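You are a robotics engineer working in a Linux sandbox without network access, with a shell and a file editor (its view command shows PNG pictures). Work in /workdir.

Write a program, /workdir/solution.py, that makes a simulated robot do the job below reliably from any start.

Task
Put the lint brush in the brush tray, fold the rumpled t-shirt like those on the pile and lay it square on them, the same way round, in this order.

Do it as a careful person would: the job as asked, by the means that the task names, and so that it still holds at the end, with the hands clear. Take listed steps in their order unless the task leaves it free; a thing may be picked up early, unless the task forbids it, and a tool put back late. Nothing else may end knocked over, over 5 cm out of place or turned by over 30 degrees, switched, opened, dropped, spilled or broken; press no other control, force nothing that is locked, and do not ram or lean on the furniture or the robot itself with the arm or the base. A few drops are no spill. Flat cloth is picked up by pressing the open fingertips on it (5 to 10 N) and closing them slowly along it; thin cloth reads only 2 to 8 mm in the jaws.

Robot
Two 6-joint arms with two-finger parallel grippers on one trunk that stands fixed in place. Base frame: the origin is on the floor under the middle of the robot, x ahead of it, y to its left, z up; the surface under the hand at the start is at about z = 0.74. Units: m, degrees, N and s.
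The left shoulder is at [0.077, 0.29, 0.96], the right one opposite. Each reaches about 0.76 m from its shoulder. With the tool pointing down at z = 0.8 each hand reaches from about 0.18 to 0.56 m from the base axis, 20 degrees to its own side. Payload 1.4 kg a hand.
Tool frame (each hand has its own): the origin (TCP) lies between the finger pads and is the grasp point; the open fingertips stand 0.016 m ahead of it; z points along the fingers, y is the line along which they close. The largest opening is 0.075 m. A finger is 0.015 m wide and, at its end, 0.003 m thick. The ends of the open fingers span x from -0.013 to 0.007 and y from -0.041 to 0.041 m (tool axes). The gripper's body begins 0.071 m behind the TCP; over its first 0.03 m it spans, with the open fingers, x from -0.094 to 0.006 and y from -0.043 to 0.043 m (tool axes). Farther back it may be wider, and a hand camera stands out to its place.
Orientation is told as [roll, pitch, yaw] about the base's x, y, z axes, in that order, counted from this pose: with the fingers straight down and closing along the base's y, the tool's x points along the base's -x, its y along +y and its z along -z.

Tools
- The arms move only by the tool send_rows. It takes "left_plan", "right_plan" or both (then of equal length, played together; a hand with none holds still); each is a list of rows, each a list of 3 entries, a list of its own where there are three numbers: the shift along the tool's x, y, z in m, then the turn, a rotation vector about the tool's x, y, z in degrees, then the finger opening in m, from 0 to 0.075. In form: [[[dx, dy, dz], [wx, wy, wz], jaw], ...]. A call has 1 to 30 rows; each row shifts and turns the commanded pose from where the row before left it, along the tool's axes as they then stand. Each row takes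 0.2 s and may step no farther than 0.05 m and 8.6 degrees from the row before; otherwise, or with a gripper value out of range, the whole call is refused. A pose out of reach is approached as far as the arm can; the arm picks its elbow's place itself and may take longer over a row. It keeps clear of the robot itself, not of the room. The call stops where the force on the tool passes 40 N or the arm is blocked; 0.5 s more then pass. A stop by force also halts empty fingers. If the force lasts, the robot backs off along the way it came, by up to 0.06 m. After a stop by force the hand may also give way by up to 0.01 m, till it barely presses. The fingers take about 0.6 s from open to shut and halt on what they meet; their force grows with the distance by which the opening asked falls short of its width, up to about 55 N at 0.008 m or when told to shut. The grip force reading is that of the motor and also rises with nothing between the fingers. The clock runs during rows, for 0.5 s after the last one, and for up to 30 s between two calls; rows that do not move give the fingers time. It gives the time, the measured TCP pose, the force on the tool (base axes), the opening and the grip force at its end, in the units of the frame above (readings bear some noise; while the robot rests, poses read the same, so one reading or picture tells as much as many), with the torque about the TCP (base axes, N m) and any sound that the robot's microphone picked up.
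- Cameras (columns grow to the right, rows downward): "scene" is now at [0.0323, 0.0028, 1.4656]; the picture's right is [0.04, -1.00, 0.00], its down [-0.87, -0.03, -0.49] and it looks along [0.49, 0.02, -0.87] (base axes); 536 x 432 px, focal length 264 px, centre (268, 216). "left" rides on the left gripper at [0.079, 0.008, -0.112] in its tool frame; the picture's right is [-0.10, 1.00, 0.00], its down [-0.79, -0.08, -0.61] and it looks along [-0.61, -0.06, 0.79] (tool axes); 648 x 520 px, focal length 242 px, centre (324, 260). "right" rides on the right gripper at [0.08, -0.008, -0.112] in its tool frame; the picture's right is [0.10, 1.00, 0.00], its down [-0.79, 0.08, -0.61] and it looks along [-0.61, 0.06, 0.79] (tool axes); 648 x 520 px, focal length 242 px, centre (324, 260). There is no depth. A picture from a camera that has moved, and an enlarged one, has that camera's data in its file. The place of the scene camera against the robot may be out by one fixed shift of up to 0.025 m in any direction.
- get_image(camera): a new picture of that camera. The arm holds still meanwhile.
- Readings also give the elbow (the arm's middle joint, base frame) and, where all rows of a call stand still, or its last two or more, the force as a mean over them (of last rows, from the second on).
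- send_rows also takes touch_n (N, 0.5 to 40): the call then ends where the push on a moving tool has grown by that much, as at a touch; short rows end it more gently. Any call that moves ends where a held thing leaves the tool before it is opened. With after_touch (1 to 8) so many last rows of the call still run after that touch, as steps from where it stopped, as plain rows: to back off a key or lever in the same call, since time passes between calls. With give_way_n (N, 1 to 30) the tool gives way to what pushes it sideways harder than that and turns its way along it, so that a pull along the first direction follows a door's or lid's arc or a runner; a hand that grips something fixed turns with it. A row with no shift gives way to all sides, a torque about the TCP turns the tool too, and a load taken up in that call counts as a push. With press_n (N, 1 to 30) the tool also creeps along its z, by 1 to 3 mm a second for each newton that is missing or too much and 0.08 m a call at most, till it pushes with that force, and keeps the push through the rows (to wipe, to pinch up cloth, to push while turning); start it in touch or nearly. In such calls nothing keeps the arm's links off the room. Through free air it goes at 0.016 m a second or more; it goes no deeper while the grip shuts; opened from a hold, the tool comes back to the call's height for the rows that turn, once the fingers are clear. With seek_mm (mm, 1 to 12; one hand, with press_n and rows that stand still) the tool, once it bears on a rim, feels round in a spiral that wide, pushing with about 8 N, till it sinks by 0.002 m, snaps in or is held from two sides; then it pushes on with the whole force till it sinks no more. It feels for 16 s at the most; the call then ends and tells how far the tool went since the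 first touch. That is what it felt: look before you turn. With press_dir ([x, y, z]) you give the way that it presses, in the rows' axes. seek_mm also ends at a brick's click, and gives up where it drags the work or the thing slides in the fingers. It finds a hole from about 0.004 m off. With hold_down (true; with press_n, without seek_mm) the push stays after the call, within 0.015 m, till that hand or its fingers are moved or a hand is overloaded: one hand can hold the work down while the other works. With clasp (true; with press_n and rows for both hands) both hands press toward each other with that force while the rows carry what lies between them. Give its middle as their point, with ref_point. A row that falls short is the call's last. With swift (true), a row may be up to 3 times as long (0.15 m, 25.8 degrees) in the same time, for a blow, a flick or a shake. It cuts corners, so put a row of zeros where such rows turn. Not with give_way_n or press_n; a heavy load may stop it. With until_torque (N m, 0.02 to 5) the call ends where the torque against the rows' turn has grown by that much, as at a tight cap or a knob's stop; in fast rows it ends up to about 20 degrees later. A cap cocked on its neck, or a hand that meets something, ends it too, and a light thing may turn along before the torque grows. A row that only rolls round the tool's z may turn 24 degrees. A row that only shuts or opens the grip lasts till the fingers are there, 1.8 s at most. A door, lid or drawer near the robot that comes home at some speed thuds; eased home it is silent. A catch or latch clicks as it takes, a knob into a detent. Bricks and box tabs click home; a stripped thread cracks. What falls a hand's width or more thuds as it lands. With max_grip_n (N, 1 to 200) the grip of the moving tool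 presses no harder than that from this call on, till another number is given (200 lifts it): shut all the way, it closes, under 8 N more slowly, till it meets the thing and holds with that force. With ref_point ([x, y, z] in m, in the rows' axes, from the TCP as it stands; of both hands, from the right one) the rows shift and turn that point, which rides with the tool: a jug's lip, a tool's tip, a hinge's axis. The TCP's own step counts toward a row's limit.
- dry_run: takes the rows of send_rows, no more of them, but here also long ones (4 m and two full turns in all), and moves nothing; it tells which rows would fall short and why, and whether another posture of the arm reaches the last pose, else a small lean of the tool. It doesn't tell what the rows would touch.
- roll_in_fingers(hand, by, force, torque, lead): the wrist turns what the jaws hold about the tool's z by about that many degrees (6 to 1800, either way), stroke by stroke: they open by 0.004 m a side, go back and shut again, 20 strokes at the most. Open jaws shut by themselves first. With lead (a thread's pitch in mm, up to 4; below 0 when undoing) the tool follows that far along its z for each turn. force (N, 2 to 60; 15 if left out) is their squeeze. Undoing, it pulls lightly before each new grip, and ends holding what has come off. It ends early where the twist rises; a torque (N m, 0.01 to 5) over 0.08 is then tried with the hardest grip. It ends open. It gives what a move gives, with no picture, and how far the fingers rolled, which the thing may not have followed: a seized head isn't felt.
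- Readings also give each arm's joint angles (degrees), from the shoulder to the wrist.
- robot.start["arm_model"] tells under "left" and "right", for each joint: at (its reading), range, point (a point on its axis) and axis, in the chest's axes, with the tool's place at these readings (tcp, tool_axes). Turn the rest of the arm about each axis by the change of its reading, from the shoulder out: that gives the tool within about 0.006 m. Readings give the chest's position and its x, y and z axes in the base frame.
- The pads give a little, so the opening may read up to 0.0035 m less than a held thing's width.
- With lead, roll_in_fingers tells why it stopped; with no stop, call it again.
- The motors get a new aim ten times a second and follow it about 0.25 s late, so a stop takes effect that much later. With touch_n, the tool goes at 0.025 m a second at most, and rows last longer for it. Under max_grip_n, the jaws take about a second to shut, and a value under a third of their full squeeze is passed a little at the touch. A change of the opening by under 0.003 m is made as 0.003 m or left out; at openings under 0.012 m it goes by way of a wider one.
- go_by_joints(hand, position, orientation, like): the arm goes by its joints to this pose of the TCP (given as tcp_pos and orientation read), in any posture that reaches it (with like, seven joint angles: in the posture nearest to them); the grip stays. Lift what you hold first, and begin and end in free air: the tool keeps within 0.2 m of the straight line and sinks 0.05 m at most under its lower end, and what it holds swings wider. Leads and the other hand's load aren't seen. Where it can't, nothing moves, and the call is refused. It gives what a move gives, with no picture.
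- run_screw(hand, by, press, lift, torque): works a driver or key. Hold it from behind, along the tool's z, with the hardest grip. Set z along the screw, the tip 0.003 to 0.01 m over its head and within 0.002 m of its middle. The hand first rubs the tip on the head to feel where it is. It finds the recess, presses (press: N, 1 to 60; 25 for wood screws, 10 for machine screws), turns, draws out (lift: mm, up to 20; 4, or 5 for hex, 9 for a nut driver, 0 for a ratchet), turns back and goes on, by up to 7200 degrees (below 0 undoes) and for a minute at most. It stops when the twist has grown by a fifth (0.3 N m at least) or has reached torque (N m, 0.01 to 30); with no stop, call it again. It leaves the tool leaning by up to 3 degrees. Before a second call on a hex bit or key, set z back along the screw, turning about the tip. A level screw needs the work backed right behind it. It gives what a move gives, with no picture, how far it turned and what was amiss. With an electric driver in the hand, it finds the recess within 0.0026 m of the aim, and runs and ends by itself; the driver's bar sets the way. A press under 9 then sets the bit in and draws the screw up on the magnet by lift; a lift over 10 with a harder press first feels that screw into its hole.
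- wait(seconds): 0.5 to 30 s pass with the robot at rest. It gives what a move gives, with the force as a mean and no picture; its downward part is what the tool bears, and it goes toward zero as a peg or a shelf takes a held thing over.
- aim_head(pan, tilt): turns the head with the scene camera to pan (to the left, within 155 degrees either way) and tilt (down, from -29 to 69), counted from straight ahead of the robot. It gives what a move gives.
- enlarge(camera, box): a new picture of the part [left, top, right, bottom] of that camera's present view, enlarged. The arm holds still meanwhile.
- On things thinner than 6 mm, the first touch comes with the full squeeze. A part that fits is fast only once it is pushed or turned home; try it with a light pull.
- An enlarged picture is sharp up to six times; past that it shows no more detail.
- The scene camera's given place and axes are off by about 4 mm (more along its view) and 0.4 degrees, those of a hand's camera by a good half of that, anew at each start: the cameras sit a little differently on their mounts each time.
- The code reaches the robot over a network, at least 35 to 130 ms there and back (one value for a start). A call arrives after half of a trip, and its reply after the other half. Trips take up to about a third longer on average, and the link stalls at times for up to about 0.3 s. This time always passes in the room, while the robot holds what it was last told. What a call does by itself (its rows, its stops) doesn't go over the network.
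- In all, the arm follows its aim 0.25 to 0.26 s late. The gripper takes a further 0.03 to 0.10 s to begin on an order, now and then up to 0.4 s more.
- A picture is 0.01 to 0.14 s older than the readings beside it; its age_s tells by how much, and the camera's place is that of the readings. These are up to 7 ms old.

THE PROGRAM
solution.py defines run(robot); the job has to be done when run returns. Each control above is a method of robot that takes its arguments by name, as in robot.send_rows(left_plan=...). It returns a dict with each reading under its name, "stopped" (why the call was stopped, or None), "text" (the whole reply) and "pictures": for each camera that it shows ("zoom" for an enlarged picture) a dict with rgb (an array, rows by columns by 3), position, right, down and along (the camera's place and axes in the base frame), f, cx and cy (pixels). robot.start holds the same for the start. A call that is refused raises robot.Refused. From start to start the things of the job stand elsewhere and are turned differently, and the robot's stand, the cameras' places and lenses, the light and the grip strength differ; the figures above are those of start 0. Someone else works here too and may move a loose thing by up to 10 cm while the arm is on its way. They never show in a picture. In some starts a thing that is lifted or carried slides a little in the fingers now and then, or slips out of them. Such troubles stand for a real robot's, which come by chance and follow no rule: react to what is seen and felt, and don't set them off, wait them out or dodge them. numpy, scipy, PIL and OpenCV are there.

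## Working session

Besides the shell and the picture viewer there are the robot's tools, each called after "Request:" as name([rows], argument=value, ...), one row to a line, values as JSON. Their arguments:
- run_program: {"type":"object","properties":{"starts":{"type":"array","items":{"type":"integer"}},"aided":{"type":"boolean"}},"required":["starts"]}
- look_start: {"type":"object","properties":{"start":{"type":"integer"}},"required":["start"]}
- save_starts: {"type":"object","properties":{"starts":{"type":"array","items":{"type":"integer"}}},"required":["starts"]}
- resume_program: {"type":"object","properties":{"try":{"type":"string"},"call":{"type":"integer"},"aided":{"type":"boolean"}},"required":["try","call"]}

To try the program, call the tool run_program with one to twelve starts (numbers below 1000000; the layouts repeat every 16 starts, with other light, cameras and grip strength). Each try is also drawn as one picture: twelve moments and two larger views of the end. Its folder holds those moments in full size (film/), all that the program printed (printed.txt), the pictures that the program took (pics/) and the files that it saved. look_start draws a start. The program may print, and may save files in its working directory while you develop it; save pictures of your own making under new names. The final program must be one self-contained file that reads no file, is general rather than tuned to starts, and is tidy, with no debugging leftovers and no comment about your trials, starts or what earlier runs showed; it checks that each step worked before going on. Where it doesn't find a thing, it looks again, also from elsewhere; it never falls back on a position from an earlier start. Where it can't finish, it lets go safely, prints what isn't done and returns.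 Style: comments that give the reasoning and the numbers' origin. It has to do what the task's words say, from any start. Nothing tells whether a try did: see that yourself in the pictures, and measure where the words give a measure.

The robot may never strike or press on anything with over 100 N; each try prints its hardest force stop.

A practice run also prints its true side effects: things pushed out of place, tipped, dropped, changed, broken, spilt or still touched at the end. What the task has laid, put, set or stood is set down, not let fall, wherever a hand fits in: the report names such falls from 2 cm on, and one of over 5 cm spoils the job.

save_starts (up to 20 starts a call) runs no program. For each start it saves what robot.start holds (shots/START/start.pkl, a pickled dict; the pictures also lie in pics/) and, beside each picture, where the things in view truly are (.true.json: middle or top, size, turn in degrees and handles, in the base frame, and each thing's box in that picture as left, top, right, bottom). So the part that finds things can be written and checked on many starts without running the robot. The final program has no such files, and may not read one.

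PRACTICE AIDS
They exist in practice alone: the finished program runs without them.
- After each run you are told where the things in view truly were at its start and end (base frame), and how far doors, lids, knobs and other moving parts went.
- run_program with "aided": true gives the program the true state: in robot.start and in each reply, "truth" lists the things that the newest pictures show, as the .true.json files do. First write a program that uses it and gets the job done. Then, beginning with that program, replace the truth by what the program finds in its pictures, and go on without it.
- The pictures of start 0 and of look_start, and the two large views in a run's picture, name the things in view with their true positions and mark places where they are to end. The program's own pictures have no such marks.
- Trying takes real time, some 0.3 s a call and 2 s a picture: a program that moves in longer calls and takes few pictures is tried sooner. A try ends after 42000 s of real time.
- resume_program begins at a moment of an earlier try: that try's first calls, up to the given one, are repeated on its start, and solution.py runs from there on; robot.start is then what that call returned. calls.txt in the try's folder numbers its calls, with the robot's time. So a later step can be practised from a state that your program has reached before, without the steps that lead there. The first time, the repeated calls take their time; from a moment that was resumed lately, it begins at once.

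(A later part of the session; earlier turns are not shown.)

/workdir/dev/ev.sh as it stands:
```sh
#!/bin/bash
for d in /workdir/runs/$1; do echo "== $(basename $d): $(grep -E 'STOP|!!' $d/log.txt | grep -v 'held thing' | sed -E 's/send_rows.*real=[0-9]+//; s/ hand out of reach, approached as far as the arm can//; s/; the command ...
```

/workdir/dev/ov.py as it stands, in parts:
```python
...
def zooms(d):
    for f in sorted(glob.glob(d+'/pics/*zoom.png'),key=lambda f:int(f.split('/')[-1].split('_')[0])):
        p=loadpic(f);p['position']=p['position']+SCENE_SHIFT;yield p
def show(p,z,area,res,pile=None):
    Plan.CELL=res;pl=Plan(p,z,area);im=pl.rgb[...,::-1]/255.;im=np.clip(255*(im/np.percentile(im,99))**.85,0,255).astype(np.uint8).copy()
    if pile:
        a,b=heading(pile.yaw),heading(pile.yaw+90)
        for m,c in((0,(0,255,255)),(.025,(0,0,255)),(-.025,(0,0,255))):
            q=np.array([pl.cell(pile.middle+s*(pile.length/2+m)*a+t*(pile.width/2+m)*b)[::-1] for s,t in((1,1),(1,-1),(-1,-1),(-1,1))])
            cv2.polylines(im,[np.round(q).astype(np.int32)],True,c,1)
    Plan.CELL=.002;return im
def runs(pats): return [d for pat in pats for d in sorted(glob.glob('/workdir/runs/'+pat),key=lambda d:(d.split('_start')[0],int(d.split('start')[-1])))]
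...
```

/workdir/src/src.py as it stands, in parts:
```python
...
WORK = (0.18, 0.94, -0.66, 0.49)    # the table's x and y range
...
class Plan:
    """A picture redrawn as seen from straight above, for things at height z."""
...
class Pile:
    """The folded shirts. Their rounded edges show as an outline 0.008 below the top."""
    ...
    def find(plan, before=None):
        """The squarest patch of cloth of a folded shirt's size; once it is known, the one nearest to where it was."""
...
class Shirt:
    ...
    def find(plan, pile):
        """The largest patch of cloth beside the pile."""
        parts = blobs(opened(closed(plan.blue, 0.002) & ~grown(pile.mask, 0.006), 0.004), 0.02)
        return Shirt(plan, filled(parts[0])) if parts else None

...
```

```bash
cd /workdir/dev; python3 /tmp/k3.py '072*'; grep -E '^(hem shows|at pile|wider|brush high)' ../runs/072*/log.txt | cut -c8-90; ./ev.sh '072*'; python3 ov.py '072*'; cat > tw.py <<'E'
import sys
from ov import *
cols=[]
for d in runs(sys.argv[1:]):
    Z=list(zooms(d));pile=Pile.find(Plan(Z[0],.745,WORK))
    cols.append(np.vstack([show(z,.79,(.16,.68,-.62,-.14),.48/256,pile) for z in Z[-3:-1]]))
cv2.imwrite('/workdir/view/b.png',np.hstack(cols))
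E
python3 tw.py '072*'
```

```text
072_start60 astray  -39 collar  196   -6 below  171   14 print   11   10   4.0 left    0    4    4 right    3    3   -5 by 0.6 cm and its print is 1.1 cm off.
072_start61 astray   -6 collar  201    8 below  171   16 print   25   26   0.1 left    9   15   15 right   -2    6    4 . Not done: lay it square on the pile.
072_start62 astray  -15 collar  190  -14 below  173   14 print    5    4   0.4 left   23    3    7 right   10   10   10 by 1.9 cm and its print is 0.5 cm off.
072_start63 astray   -3 collar  197    2 below  168   17 print    8   21  -6.5 left   12   12   10 right    9    9    7 by 1.0 cm and its print is 2.1 cm off.
072_start64 astray  -33 collar  187   -4 below  173   14 print   -4   -1   6.3 left    1    3    5 right    2    8    8 by 0.5 cm and its print is 0.4 cm off.
072_start65 astray    0 collar  187   -6 below  173   15 print   -1    8   4.4 left    3    1    3 right  -16   -2   -2 y -0.0 cm and its print is 0.7 cm off.
/072_start60/log.txt:brush high 0.0007644015172452168
/072_start60/log.txt:hem shows 0.01475848998036211 0.01475848998036211
/072_start60/log.txt:at pile [-0.00167487  0.00818993] 0.009325687900615392
/072_start60/log.txt:wider -0.015
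/072_start61/log.txt:brush high 0.00873408800561748
/072_start61/log.txt:hem shows -0.015463930164018438 -0.015463930164018438
/072_start61/log.txt:at pile [-0.01401402 -0.00998023] 0.006764885429492633
/072_start61/log.txt:wider -0.0029999999999999957
/072_start62/log.txt:brush high 0.017976678917423605
/072_start62/log.txt:hem shows 0.0172950914989701 0.0172950914989701
/072_start62/log.txt:at pile [-0.01566611 -0.01279128] 0.007236359202039325
/072_start62/log.txt:wider -0.015
/072_start63/log.txt:brush high 0.00650793568695851
/072_start63/log.txt:hem shows -0.008153204334316877 -0.008153204334316877
/072_start63/log.txt:at pile [0.0057315  0.00215187] 0.012616572450344716
/072_start63/log.txt:wider -0.005999999999999998
/072_start64/log.txt:brush high 0.014178206130750937
/072_start64/log.txt:hem shows 0.0129550950661102 0.0129550950661102
/072_start64/log.txt:at pile [-0.01376591  0.00436537] 0.013638121387538093
/072_start64/log.txt:wider -0.015
/072_start65/log.txt:brush high 0.00976965060397006
/072_start65/log.txt:hem shows -0.00943039265378151 -0.00943039265378151
/072_start65/log.txt:at pile [-0.01083672 -0.0051266 ] 0.009096656476321591
/072_start65/log.txt:wider -0.015
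== 072_start60: #67  !!left: row 2 (row 2: the arm can't take that pose from this posture; short by 0.004 m and 0.0 degrees)|#202  !!left: row 1 (row 1: the arm would meet the robot's body; short by 0.009 m and 0.0 degrees)|#203  !!left: row 4 (row 4: the arm would meet the robot's body; short by 0.006 m and 0.0 degrees)|#205  !!left: row 13 (row 13: joint 4 at its end (1 is at the shoulder); short by 0.004 m and 0.0 degrees)|
 l .048 .003| r .019 .004|pair .319 -.176 .485 -.165 .164 -.007 l: -.021 -.031 r: .001 .010|strip 1.3 length .626 tips .058|top -.399 end .204 .042 drift .014| l .032 .006| r .026 .006|pair .329 -.085 .536 -.059 .200 .002 l: -.017 -.025 r: -.006 -.003|packet 8.1 wide .284 .284 up -.039 .325 aside .004|astray -.038 .228 -.393 .004|
== 072_start61: 
 l .033 .004| r .019 .003|pair .297 -.179 .493 -.166 .194 -.009 l: -.011 -.010 r: -.011 -.002|strip 1.2 length .616 tips .059|top -.395 end .204 .048 drift -.005| l .034 .006| r .027 .005|pair .281 -.090 .498 -.075 .210 4.928e-05 l: -.012 -.008 r: -.005 .004|packet 3.9 wide .293 .296 up -.039 .339 aside .004|astray -.005 .235 -.392 -.004|
== 072_start62: 
 l .019 .003| r .024 .003|pair .284 -.166 .482 -.153 .195 -.012 l: .000 .003 r: -.004 -.007|strip .2 length .624 tips .057|top -.399 end .204 .044 drift -.005| l .029 .006| r .026 .004|pair .273 -.092 .508 -.078 .227 .003 l: .003 -.001 r: -.007 -.006|packet 4.3 wide .306 .308 up -.041 .333 aside .002|astray -.015 .228 -.385 .004|
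== 072_start63: 
 l .023 .003| r .020 .003|pair .285 -.171 .484 -.144 .197 -.020 l: .003 .004 r: .008 .002|strip 1.8 length .609 tips .057|top -.4 end .204 .060 drift -.013| l .028 .007| r .027 .006|pair .264 -.096 .488 -.082 .216 .004 l: .004 -.001 r: .004 -.002|packet 4.6 wide .301 .302 up -.036 .337 aside .000|astray -.002 .213 -.393 .0|
== 072_start64: 
 l .024 .002| r .021 .004|pair .299 -.166 .494 -.145 .193 -.015 l: -.014 -.013 r: -.005 .000|strip 1.7 length .631 tips .058|top -.398 end .204 .037 drift .008| l .032 .007| r .027 .006|pair .307 -.080 .527 -.067 .212 .010 l: -.016 -.013 r: -.015 -.004|packet 6.1 wide .288 .289 up -.043 .320 aside .001|astray -.033 .236 -.389 .008|
== 072_start65: 
 l .019 .003| r .020 .004|pair .295 -.160 .497 -.142 .199 -.010 l: -.001 .001 r: -.009 -.007|strip 2.3 length .619 tips .061|top -.391 end .204 .041 drift -.010| l .026 .006| r .029 .006|pair .285 -.093 .493 -.073 .201 -.004 l: -.003 .000 r: -.005 -.004|packet 4.3 wide .275 .278 up -.035 .329 aside .001|astray .0 .222 -.386 .008|
```

View /workdir/view/a.png

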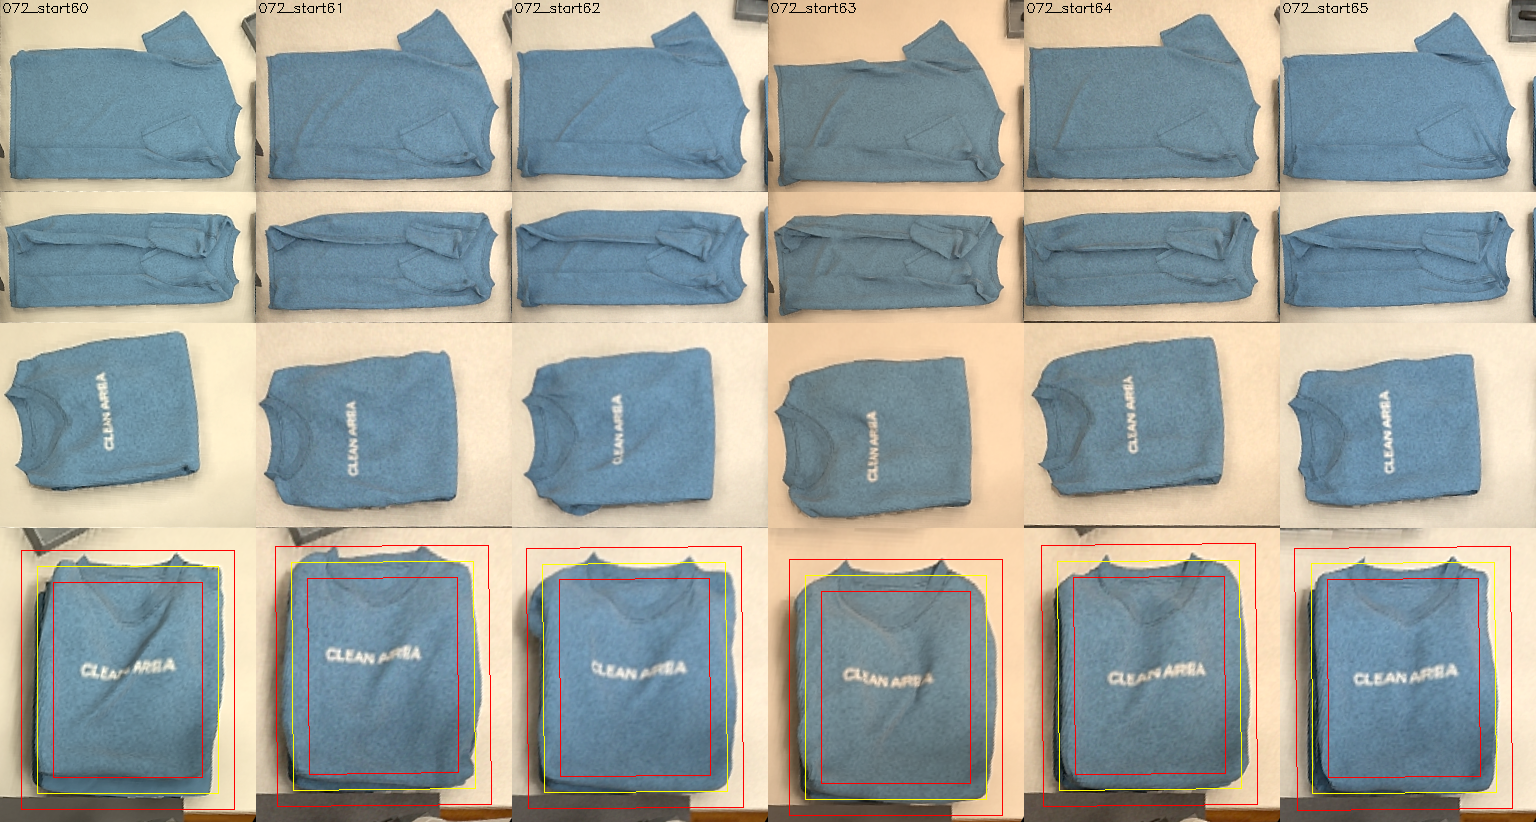

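View /workdir/view/b.png

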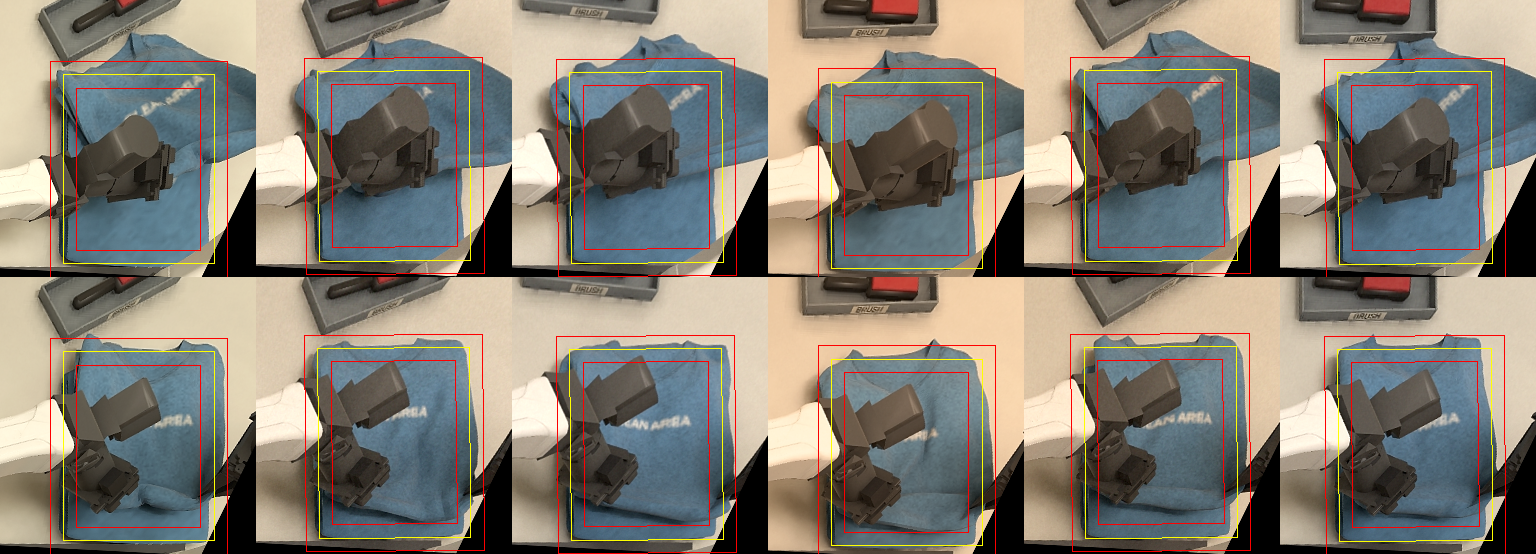

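```bash
cd /workdir; wc -l src/src.py; cat src/build.py; ls dev; ls -d runs/* 2>/dev/null | tail -8; ls
```

```text
1458 src/src.py
"""build.py [debug]: src.py -> /workdir/solution.py (and dev/sol.py, always with the log lines)"""
import sys,re
src=open('/workdir/src/src.py').read()
final=re.sub(r'^ *#[LS] .*\n','',src,flags=re.M)
dbg=re.sub(r'^( *)#L (.*)',r'\1LOG(\2)',src,flags=re.M);dbg=re.sub(r'^( *)#S (.*)',r'\1STATE(\2)',dbg,flags=re.M)
spy=open('/workdir/dev/dbg.py').read().split('def which')[0]
spy=re.sub(r".*arm_model.*\n","",spy)
dbg+='\n\n'+spy+'''
SPY=[]
def LOG(*a):
    if SPY: SPY[0].log(*a)
def STATE(body,pile,tag):
    if not SPY: return
    pickle.dump(dict(aim=body.aim,jaw=body.jaw,view=body.view,shifts=body.shifts,pilepic=pile.plan.pic,pilemask=pile.mask,n=SPY[0].n),open(f'state_{tag}.pkl','wb'));LOG('== state',tag,'after call',SPY[0].n)
run0=run
def run(robot):
    SPY[:]=[Spy(robot)];run0(SPY[0])
'''
open('/workdir/dev/sol.py','w').write(dbg)
open('/workdir/solution.py','w').write(dbg if len(sys.argv)>1 else final)
__pycache__
base.py
big.py
brush.py
bs.py
c.py
clear.py
cloth.py
core.py
dbg.py
ed.py
ev.sh
fake.py
fin.py
fold.py
fs.py
j.py
kin.py
lays.py
lg.sh
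m.py
main.py
mont.py
motion.py
old
ov.py
planD.py
planP.py
planQ.py
planR.py
planU.py
probe2.pkl
probe_data.pkl
raw.sh
res.py
res2.py
seq.py
shape.py
sights.py
sim.py
sol.py
sol_dev.txt
sp.py
st.py
stage.py
t1.py
top.py
tow.py
tw.py
v.py
z.py
zs.py
zz.py
runs/070_start57
runs/071_start57
runs/072_start60
runs/072_start61
runs/072_start62
runs/072_start63
runs/072_start64
runs/072_start65
dev
pics
runs
shots
solution.py
src
start0
view
```

```bash
cd /workdir; sed -n 1,520p src/src.py
```

```text
"""Stow the lint brush, fold the t-shirt and lay it on the pile.

The arms are short, so the shirt (0.68 m long, 0.5 m wide) is worked across the table, with its hem at the left:
  1. Both hands hold it up along one of its two long folds and lay it down toward the robot. Hanging takes the
     rumples out, and the side beyond the hands lands folded in. Each such lay turns the shirt over, so it is
     repeated till the shirt is smooth and face down.
  2. The far side is folded in, which leaves a strip as wide as the shirts on the pile.
  3. The collar end is carried over onto the hem, which leaves a packet with collar and print on top.
  4. The packet is drawn onto the pile by its fold, through a quarter turn, so that the collar points away.

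Units are m, degrees and N, in the base frame. A hand's position is that of its fingertips.
"""
import cv2
import numpy as np
from scipy.spatial.transform import Rotation

HANDS = ("left", "right")
X, Y = np.array([1.0, 0.0]), np.array([0.0, 1.0])
UP = np.array([0.0, 0.0, 1.0])

# From the robot's description.
TABLE = 0.74
TIP = 0.016                         # the fingertips stand so far ahead of the TCP
OPEN = 0.075
DOWN = np.diag([-1.0, 1.0, -1.0])   # the tool's axes at zero roll, pitch and yaw

# The bench and the things on it, as measured in the scene camera's pictures.
WORK = (0.18, 0.94, -0.66, 0.49)    # the table's x and y range
LEFTMOST = 0.457                    # farthest y for a finger: the gripper's rail then just clears the wall at 0.495
NEAREST = 0.228                     # least x for upright fingers: the hand's camera then just clears the platform
PLATFORM = np.array([0.152, 0.87])  # x and z of the upper front edge of the platform that carries the arms
SCENE_SHIFT = np.array([0.004, 0.001, -0.013])  # calibration of the scene camera's one fixed shift
BRUSH_TOP = 0.025
HANDLE = 0.011                      # radius of the brush's handle
PAD_LENGTH = 0.091                  # the red pad on the brush's head
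PAD_TO_MIDDLE = 0.044
TRAY_RIM = 0.024
PILE_TOP = TABLE + 0.04             # two shirts, each 0.372 x 0.286 x 0.02
TOW = 0.33                          # from grips in a folded shirt's fold to its collar
POOR_FIT = 0.08                     # two views of an edge that differ in a larger part of their area aren't trusted


class Trouble(Exception):
    """A step did not work; the message says what was seen or felt."""


# ---------------------------------------------------------------- geometry

def unit(v):
    v = np.asarray(v, float)
    return v / np.linalg.norm(v)


def heading(deg):
    return np.array([np.cos(np.radians(deg)), np.sin(np.radians(deg))])


def bearing(v):
    return float(np.degrees(np.arctan2(v[1], v[0])))


def clockwise(v):
    """The vector turned by a quarter: from along the shirt (toward the left) to across it (away from the robot)."""
    return np.array([v[1], -v[0]])


def wrap(deg, period=360.0):
    return (deg + period / 2) % period - period / 2


def at(xy, z):
    return np.array([xy[0], xy[1], z], float)


def spin(rotvec):
    return cv2.Rodrigues(np.asarray(rotvec, float))[0]


def tilt(lean, toward):
    """The turn that swings downward fingers by so many degrees toward a bearing."""
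    dx, dy = heading(toward)
    return spin(np.radians(lean) * np.array([dy, -dx, 0.0]))


def attitude(yaw, lean=0.0, toward=0.0):
    """Fingers down, turned by yaw, then leaned so that they point toward a bearing."""
    return tilt(lean, toward) @ spin(np.radians(yaw) * UP) @ DOWN


class Reach:
    """Closed-form joint angles of one arm, with its sizes taken from the robot's arm model."""

    def __init__(self, model, chest):
        point = np.array(model["point"]) + chest
        axes = np.array(model["tool_axes"]).T
        self.base = point[0, :2]
        self.shoulder = np.array([np.linalg.norm(point[1, :2] - self.base), point[1, 2]])
        self.upper = np.linalg.norm(point[3] - point[1])
        forearm = point[4] - point[3]
        self.fore = np.linalg.norm(forearm)
        wrist = point[6] + axes[:, 2] * ((point[5] - point[6]) @ axes[:, 2])
        self.neck = np.linalg.norm(wrist - point[4])
        self.tool = axes.T @ (np.array(model["tcp"]) + chest - wrist)
        self.limit = np.array(model["range"])[4:]
        slopes = [bearing([v[:2] @ unit(forearm[:2]), v[2]]) for v in (forearm, wrist - point[4])]
        self.bend0 = model["at"][4] - wrap(slopes[0] - slopes[1])

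    def solve(self, tip, R):
        """Length that upper arm and forearm have to span, and the three wrist angles."""
        z = R[:, 2]
        wrist = tip - TIP * z - R @ self.tool
        out = at(unit(wrist[:2] - self.base), 0)
        u = unit([z @ out, z[2]])
        v = np.array([np.linalg.norm(wrist[:2] - self.base), wrist[2]]) - self.neck * u - self.shoulder
        span = np.linalg.norm(v)
        cos = (span ** 2 + self.fore ** 2 - self.upper ** 2) / (2 * span * self.fore)
        fore = bearing(v) - np.degrees(np.arccos(np.clip(cos, -1, 1)))
        bend = wrap(fore - bearing(u) + self.bend0)
        swing = 90 + np.degrees(np.arcsin(np.clip(z @ np.cross(UP, out), -1, 1)))
        swing_axis = -u[1] * out + u[0] * UP
        roll = np.degrees(np.arctan2(swing_axis @ R[:, 1], -swing_axis @ R[:, 0]))
        return span, np.array([bend, swing, roll])

    def slack(self, tip, R):
        """Stretch left in the arm at this pose; below zero it is out of reach or within 4 degrees of a joint's end."""
        span, angles = self.solve(tip, R)
        inside = span > 0.13 and np.all(angles > self.limit[:, 0] + 4) and np.all(angles < self.limit[:, 1] - 4)
        return self.upper + self.fore - span if inside else -1.0

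    def toward(self, p):
        return bearing(p[:2] - self.base)

    def unwound(self, tip, R):
        """The attitude, rolled back as far as the wrist's last joint needs it."""
        for _ in range(3):
            roll = self.solve(tip, R)[1][2]
            excess = roll - np.clip(roll, self.limit[2, 0] + 7, self.limit[2, 1] - 7)
            if not excess:
                break
            R = R @ spin(-np.radians(excess) * UP)
        return R

    def leaned(self, tip, R, lean):
        return self.unwound(tip, tilt(lean, self.toward(tip)) @ R)

    def lean(self, tip, R):
        """Least outward lean that reaches the pose with stretch to spare (more up high, where the arm sags), else the best."""
        spare = np.clip(0.012 + 0.3 * (tip[2] - 0.82), 0.012, 0.045)
        best = -1.0, 0
        for lean in range(0, 121, 3):
            slack = self.slack(tip, self.leaned(tip, R, lean))
            if slack >= spare:
                return lean
            if slack > best[0] + 0.001:
                best = slack, lean
        return best[1]


# The hand as balls (tool x, y, z from the fingertips, radius): its camera, the gripper's body and the ends of its rail.
HAND = np.array([[0.088, 0, -0.137, 0.026], [-0.018, 0, -0.066, 0.056],
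                 [-0.077, 0.03, -0.078, 0.033], [-0.077, -0.03, -0.078, 0.033]])


def room(tip, R):
    """How far the hand stays from the robot's platform."""
    gap = np.maximum((tip + HAND[:, :3] @ R.T)[:, ::2] - PLATFORM, 0)
    return np.min(np.linalg.norm(gap, axis=1) - HAND[:, 3])


# ---------------------------------------------------------------- pictures

def project(pic, points):
    d = np.asarray(points, float) - pic["position"]
    depth = np.maximum(d @ pic["along"], 1e-3)
    return np.stack([pic["cx"] + pic["f"] * (d @ pic["right"]) / depth,
                     pic["cy"] + pic["f"] * (d @ pic["down"]) / depth], -1)


class Plan:
    """A picture redrawn as seen from straight above, for things at height z."""
    CELL = 0.002

    def __init__(self, pic, z, area):
        self.pic, self.z, self.area = pic, z, area
        x0, x1, y0, y1 = area
        self.origin = np.array([x1, y1])
        rows, cols = np.mgrid[:round((x1 - x0) / self.CELL), :round((y1 - y0) / self.CELL)]
        self.xy = self.origin - self.CELL * np.stack([rows, cols], -1)
        self.uv = uv = project(pic, np.dstack([self.xy, np.full(rows.shape, z)])).astype(np.float32) - 0.5
        h, w = pic["rgb"].shape[:2]
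        self.seen = (uv[..., 0] >= 0) & (uv[..., 0] <= w - 1) & (uv[..., 1] >= 0) & (uv[..., 1] <= h - 1)
        self.rgb = cv2.remap(np.ascontiguousarray(pic["rgb"]), uv[..., 0], uv[..., 1], cv2.INTER_LINEAR)
        # Colours count against the table, the brightest large thing in view; that takes out exposure and colour cast.
        rgb = cv2.GaussianBlur(self.rgb.astype(np.float32), (0, 0), 0.8) + 4
        grey = rgb.mean(-1)
        table = np.median(rgb[self.seen & (grey >= np.percentile(grey[self.seen], 70))], axis=0)
        r, g, b = np.moveaxis(np.log(rgb / table), -1, 0)
        self.light = np.exp((r + g + b) / 3)
        self.blueness = b - r
        self.redness = r - (g + b) / 2
        # Both limits lie well below the cloth's and the pad's own values, and above the tint of shadows.
        self.blue = self.seen & (b - r > 0.28) & (b - g > 0.03)
        self.red = self.seen & (self.redness > 0.55) & (rgb[..., 0] > 1.7 * rgb[..., 1])

    def cell(self, xy):
        return (self.origin - np.asarray(xy)[..., :2]) / self.CELL

    def drawn(self, polygon):
        corners = np.round(self.cell(polygon)[:, ::-1]).astype(np.int32)
        return cv2.fillPoly(np.zeros(self.seen.shape, np.uint8), [corners], 1) > 0

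    def lift(self, xy, z):
        """Where a point drawn at xy really is if it lies at height z."""
        eye = np.asarray(self.pic["position"])
        return eye[:2] + (np.asarray(xy) - eye[:2]) * (eye[2] - z) / (eye[2] - self.z)


def disc(radius):
    n = 2 * round(radius / Plan.CELL) + 1
    return cv2.getStructuringElement(cv2.MORPH_ELLIPSE, (n, n))


def opened(mask, radius):
    return cv2.morphologyEx(mask.astype(np.uint8), cv2.MORPH_OPEN, disc(radius)) > 0


def closed(mask, radius):
    return cv2.morphologyEx(mask.astype(np.uint8), cv2.MORPH_CLOSE, disc(radius)) > 0


def grown(mask, radius):
    return cv2.dilate(mask.astype(np.uint8), disc(radius)) > 0


def blobs(mask, least):
    """The connected parts of at least that area, largest first."""
    _, labels, stats, _ = cv2.connectedComponentsWithStats(mask.astype(np.uint8))
    order = np.argsort(-stats[1:, cv2.CC_STAT_AREA]) + 1
    return [labels == i for i in order if stats[i, cv2.CC_STAT_AREA] * Plan.CELL ** 2 >= least]


def contours_of(mask):
    return cv2.findContours(mask.astype(np.uint8), cv2.RETR_EXTERNAL, cv2.CHAIN_APPROX_NONE)[0]


def filled(mask):
    return cv2.drawContours(np.zeros(mask.shape, np.uint8), contours_of(mask), -1, 1, -1) > 0


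def outline(plan, mask):
    cells = max(contours_of(mask), key=len)[:, 0]
    return plan.xy[cells[:, 1], cells[:, 0]]


def box_of(points):
    """Middle, bearing of the long side, length and width of the tightest rectangle."""
    middle, (a, b), angle = cv2.minAreaRect((points * 1000).astype(np.float32))
    if a < b:
        a, b, angle = b, a, angle + 90
    return np.array(middle) / 1000, wrap(angle, 180), a / 1000, b / 1000


def fullness(plan, blob):
    """The part of its tightest rectangle that a blob fills."""
    _, _, length, width = box_of(plan.xy[blob])
    return blob.sum() * Plan.CELL ** 2 / (length * width)


def walk(edge, start, end):
    """The outline from one of its points to another, the short way round."""
    n = len(edge)
    step = 1 if (end - start) % n < n / 2 else -1
    return edge[(start + step * np.arange((step * (end - start)) % n + 1)) % n]


def peaks(edge, reach=12):
    """How far each point of the outline stands out from the chord between its neighbours."""
    before, after = np.roll(edge, reach, 0), np.roll(edge, -reach, 0)
    chord = after - before
    normal = np.c_[chord[:, 1], -chord[:, 0]] / np.maximum(np.linalg.norm(chord, axis=1), 1e-6)[:, None]
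    normal *= np.sign(np.sum(normal * (edge - edge.mean(0))))
    return np.sum((edge - before) * normal, 1)


# ---------------------------------------------------------------- finding the things

def find_pad(plan):
    """Middle, bearing and length of the brush's red pad, as drawn in the plan."""
    for pad in blobs(opened(plan.red, 0.004), 0.0008):
        centre, yaw, length, width = box_of(plan.xy[pad])
        if 0.06 < length < 0.16 and width < 0.085:
            return centre, yaw, length
    return None


def find_brush(plan):
    """Middle of the brush (0.185 x 0.048) and the bearing from its black handle to its head."""
    dark = plan.seen & (plan.light < 0.3) & ~plan.blue & ~plan.red
    pad = find_pad(plan)
    if pad:
        centre, yaw = plan.lift(pad[0], TABLE + BRUSH_TOP), pad[1]
        rel = plan.lift(plan.xy[dark], TABLE + BRUSH_TOP / 2) - centre
        along, beside = rel @ heading(yaw), np.abs(rel @ heading(yaw + 90))
        handle = along[(np.abs(along) > 0.06) & (np.abs(along) < 0.14) & (beside < 0.018)]
        if len(handle) > 60:
            yaw = wrap(yaw + 180) if np.median(handle) > 0 else yaw
            return centre - PAD_TO_MIDDLE * heading(yaw), yaw
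    # Pad down or on its side the brush is a dark bar, wider at the head.
    for blob in blobs(opened(closed(dark | plan.red, 0.004), 0.005), 0.003):
        points = plan.lift(plan.xy[blob], TABLE + BRUSH_TOP / 2)
        middle, yaw, length, width = box_of(points)
        if 0.16 < length < 0.23 and 0.025 < width < 0.075:
            return middle, yaw if (points.mean(0) - middle) @ heading(yaw) > 0 else wrap(yaw + 180)
    return None


def find_tray(plan):
    """Middle and bearing of the shallow grey tray (about 0.27 x 0.13 with its walls), which is darker than the table round it."""
    around = cv2.GaussianBlur(cv2.dilate(cv2.medianBlur(plan.light, 5), np.ones((71, 71), np.uint8)), (0, 0), 10)
    dull = plan.seen & (plan.light < 0.72 * around) & ~grown(plan.blue, 0.004)
    for blob in blobs(opened(filled(closed(dull, 0.004)), 0.012), 0.015):
        middle, yaw, length, width = box_of(plan.lift(plan.xy[blob], TABLE + TRAY_RIM / 2))
        grey = abs(np.median(plan.redness[blob])) < 0.4
        if 0.2 < length < 0.34 and 0.08 < width < 0.18 and fullness(plan, blob) > 0.78 and grey:
            return middle, yaw
    return None


def find_print(plan, region, z):
    """Middle and bearing of the white lettering on a shirt's chest, if it shows within the region."""
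    inner = ~grown(~region, 0.016)
    blueness = cv2.medianBlur(np.clip(100 * plan.blueness + 100, 0, 255).astype(np.uint8), 31) / 100 - 1
    light = cv2.medianBlur(np.clip(200 * plan.light, 0, 255).astype(np.uint8), 31) / 200
    white = inner & (plan.blueness < 0.72 * blueness) & (plan.light > 1.2 * light)
    for words in blobs(grown(white, 0.014), 0.0015)[:1]:
        points = plan.lift(plan.xy[words & white], z)
        middle, _, length, _ = box_of(points)
        if length > 0.025:
            return middle, bearing(np.linalg.svd(points - points.mean(0), full_matrices=False)[2][0])
    return None


class Pile:
    """The folded shirts. Their rounded edges show as an outline 0.008 below the top."""
    RIM = PILE_TOP - 0.008

    def __init__(self, plan, mask):
        self.plan, self.mask = plan, mask
        self.edge = plan.lift(outline(plan, mask), self.RIM)
        self.middle, self.yaw, self.length, self.width = box_of(self.edge)

    @staticmethod
    def find(plan, before=None):
        """The squarest patch of cloth of a folded shirt's size; once it is known, the one nearest to where it was."""
        piles = [Pile(plan, mask) for mask in blobs(opened(filled(plan.blue), 0.008), 0.04)]
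        piles = [p for p in piles if 0.3 < p.length < 0.46 and 0.24 < p.width < 0.38]
        if before:
            moved = {p: np.linalg.norm(p.middle - before.middle) for p in piles}
            return min((p for p in piles if moved[p] < 0.15), key=moved.get, default=None)
        return max(piles, key=lambda p: fullness(plan, p.mask), default=None)

    def seen_in(self, plan):
        """Its outline as it is drawn in a plan for another height."""
        eye = plan.pic["position"]
        return eye[:2] + (self.edge - eye[:2]) * (eye[2] - plan.z) / (eye[2] - self.RIM)

    def beyond(self, xy):
        """How far points lie outside its edges; below zero they are on it."""
        rel = xy - self.middle
        return np.maximum(np.abs(rel @ heading(self.yaw)) - self.length / 2, np.abs(rel @ heading(self.yaw + 90)) - self.width / 2)


class Shirt:
    """The outline of the t-shirt on the table."""

    def __init__(self, plan, mask):
        self.plan, self.mask, self.edge = plan, mask, outline(plan, mask)
        _, self.yaw, self.length, self.width = box_of(self.edge)

    @staticmethod
    def find(plan, pile):
        """The largest patch of cloth beside the pile."""
        parts = blobs(opened(closed(plan.blue, 0.002) & ~grown(pile.mask, 0.006), 0.004), 0.02)
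        return Shirt(plan, filled(parts[0])) if parts else None

    def raised(self, height, pile):
        """The outline for an edge that lies so high over the table."""
        return Shirt.find(Plan(self.plan.pic, TABLE + height, self.plan.area), pile) or self

    def ends(self, point, direction):
        """Where a line enters the shirt and where it leaves it."""
        points = point + np.arange(-0.8, 0.8, 0.001)[:, None] * direction
        cells = np.round(self.plan.cell(points)).astype(int)
        ok = (cells >= 0).all(1) & (cells < self.mask.shape).all(1)
        inside = points[ok][self.mask[cells[ok, 0], cells[ok, 1]]]
        if not len(inside):
            raise Trouble("the t-shirt hasn't the shape that this step needs")
        return inside[0], inside[-1]

    def side(self, ys, far):
        """The straight line (a point, the direction toward the left) through the near or the far edge at these y."""
        points = np.array([self.ends(y * Y, X)[int(far)] for y in ys], np.float32)
        vx, vy, x, y = cv2.fitLine(points * 1000, cv2.DIST_HUBER, 2, 0.01, 0.01)[:, 0]
        return np.array([x, y]) / 1000, np.array([vx, vy], float) * np.sign(vy)

    def long_side(self, far, margins=(0.05, 0.04)):
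        """The same for the whole length but the rounded ends."""
        low, high = np.percentile(self.edge[:, 1], [1, 99])
        return self.side(np.linspace(low + margins[0], high - margins[1], 25), far)

    def collar(self, toward):
        """The point between the collar's two tips (0.16 apart), which end the side of the hull that spans the neck's hollow."""
        edge, centre = self.edge, self.edge.mean(0)
        hull = np.sort(cv2.convexHull(np.round(edge * 1000).astype(np.int32), returnPoints=False)[:, 0])
        best, middle = 0.7, None
        for i, j in zip(hull, np.roll(hull, -1)):
            a, b = edge[i], edge[j]
            if not 0.12 < np.linalg.norm(b - a) < 0.21:
                continue
            out = clockwise(unit(b - a))
            out *= np.sign(out @ (a - centre))
            between = edge[i:j] if i < j else np.r_[edge[i:], edge[:j]]
            if 0.008 < ((a - between) @ out).max() < 0.05 and out @ toward > best:
                best, middle = out @ toward, (a + b) / 2
        return middle

    def shows_print(self):
        return find_print(self.plan, self.mask, TABLE) is not None

    def is_spread(self):
        """It lies across the table at nearly its full length of 0.68."""
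        return np.ptp(self.edge[:, 1]) > 0.58

    def is_strip(self):
        return self.is_spread() and 0.23 < self.width < 0.33 and fullness(self.plan, self.mask) > 0.8

    def is_packet(self):
        """It has about the size of the shirts on the pile, with the chest on top."""
        return 0.31 < self.length < 0.43 and 0.24 < self.width < 0.36 and self.shows_print()

    def is_smooth(self):
        """It lies as a good lay leaves it: near side folded in beside the collar, far sleeve out, the back free of creases."""
        far = FarSide(self)
        near, axis = self.long_side(False, (0.06, 0.05))
        across, collar = clockwise(axis), self.collar(-axis)
        light = np.log(self.plan.light)
        creases = cv2.GaussianBlur(light, (0, 0), 1.5) - cv2.GaussianBlur(light, (0, 0), 5)
        back = ~grown(~self.mask, 0.025) & ((self.plan.xy - near) @ across > 0.15) & (self.plan.xy[..., 1] > 0.1)
        #L 'lay', self.mask.sum() * 4e-6, bearing(far.axis) - bearing(axis), (far.corner - near) @ across, collar is not None and (collar - near) @ across, (far.tip - far.point) @ far.across, creases[back].std()
        # A body 0.5 wide with 0.11 folded in is 0.39 wide, has its collar 0.14 from the fold and covers 0.26 square metres.
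        return (collar is not None and 0.095 < (collar - near) @ across < 0.17
                and 0.225 < self.mask.sum() * Plan.CELL ** 2 < 0.3
                and -7 < bearing(far.axis) - bearing(axis) < 9
                and 0.3 < (far.corner - near) @ across < 0.42
                and 0.055 < (far.tip - far.point) @ far.across < 0.15
                and creases[back].std() < 0.025)


class FarSide:
    """Hem corner, side seam, sleeve tip, shoulder and collar tip on the far side of the spread shirt."""

    def __init__(self, shirt):
        edge = shirt.edge
        self.corner = edge[np.argmax(edge @ [0.8, 1])]
        # The seam runs straight for 0.4 from the hem to the armpit.
        self.point, self.axis = shirt.side(self.corner[1] - np.linspace(0.04, 0.32, 25), True)
        self.across = clockwise(self.axis)
        inward, up = (self.point - edge) @ self.across, (self.corner - edge) @ self.axis
        tip = int(np.argmax(0.5 * up - inward))
        # The collar's tip is a sharp peak about 0.17 inside the seam: half the body less half the collar.
        sharp = peaks(edge)
        collar = int(np.argmax(np.where((inward > 0.11) & (inward < 0.23) & (up > 0.5), sharp + 0.1 * up - 0.02 * inward, -1)))
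        self.top = walk(edge, collar, tip)
        self.tip = edge[tip]
        self.collar = edge[collar] if sharp[collar] > 0.009 and 0.13 < inward[collar] < 0.225 else None

    def shoulder(self, from_collar):
        """The point of the shoulder's edge so far from the collar's tip, reckoned from the seam if that tip doesn't show."""
        if self.collar is None:
            distance = 0.174 - (self.point - self.top) @ self.across
        else:
            distance = np.linalg.norm(self.top - self.collar, axis=1)
        return self.top[np.argmin(np.abs(distance - from_collar))]


def sight(plan, near, guess, pile=None, nearest=WORK[0]):
    """The shift that carries the scene camera's plan onto a hand camera's plan of the same cloth, and the misfit left.

    That camera rides with the fingers, so the shift takes out the errors of the scene camera and of the arm at once.
    """
    rgb = cv2.GaussianBlur(near.rgb.astype(np.float32), (0, 0), 0.8) + 4
    colour, grey = np.log(rgb[..., 2] / rgb[..., 0]), rgb.mean(-1)
    table = near.seen & (near.xy[..., 0] - guess[0] > nearest)
    cloth = colour > np.mean(np.percentile(colour[table], [6, 94]))
    finger = ~cloth & (grey < 0.42 * np.percentile(grey[table & ~cloth], 90))
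    # What counts is the edge within a hand's width of the spot, without the fingers and the pile, which lie higher.
    weight = np.exp(-0.5 * np.sum((near.xy - near.xy.mean((0, 1))) ** 2, -1) / 0.06 ** 2)
    weight *= ~grown(opened(finger, 0.002) | ~table, 0.004)
    for z in (TABLE, PILE_TOP) if pile else ():
        weight *= pile.beyond(near.lift(near.xy, z) - guess) >= 0.012
    n, pad = 20, 200
    row, col = np.round(plan.cell(near.origin - guess)).astype(int)
    known = np.pad(plan.blue, pad)[pad + row - n:pad + row + cloth.shape[0] + n, pad + col - n:pad + col + cloth.shape[1] + n]
    votes = (weight * (1 - 2 * cloth)).astype(np.float32)
    wrong = cv2.matchTemplate(known.astype(np.float32), votes, cv2.TM_CCORR) + np.sum(weight * cloth)
    shifts = near.origin - plan.origin + Plan.CELL * (np.moveaxis(np.mgrid[-n:n + 1, -n:n + 1], 0, -1) + [row, col])
    # A straight edge tells nothing along itself: there a light pull toward the guess decides.
    cost = wrong * Plan.CELL ** 2 + 0.4 * np.sum((shifts - guess) ** 2, -1)
    best = np.unravel_index(np.argmin(cost), cost.shape)
    return shifts[best], wrong[best] / weight.sum()


# ---------------------------------------------------------------- moving

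class Body:
    """The robot, moved by fingertip poses in the base frame. A track is a list of rows (position, attitude, jaw)."""

    def __init__(self, robot):
        self.robot = robot
        self.now = robot.start
```

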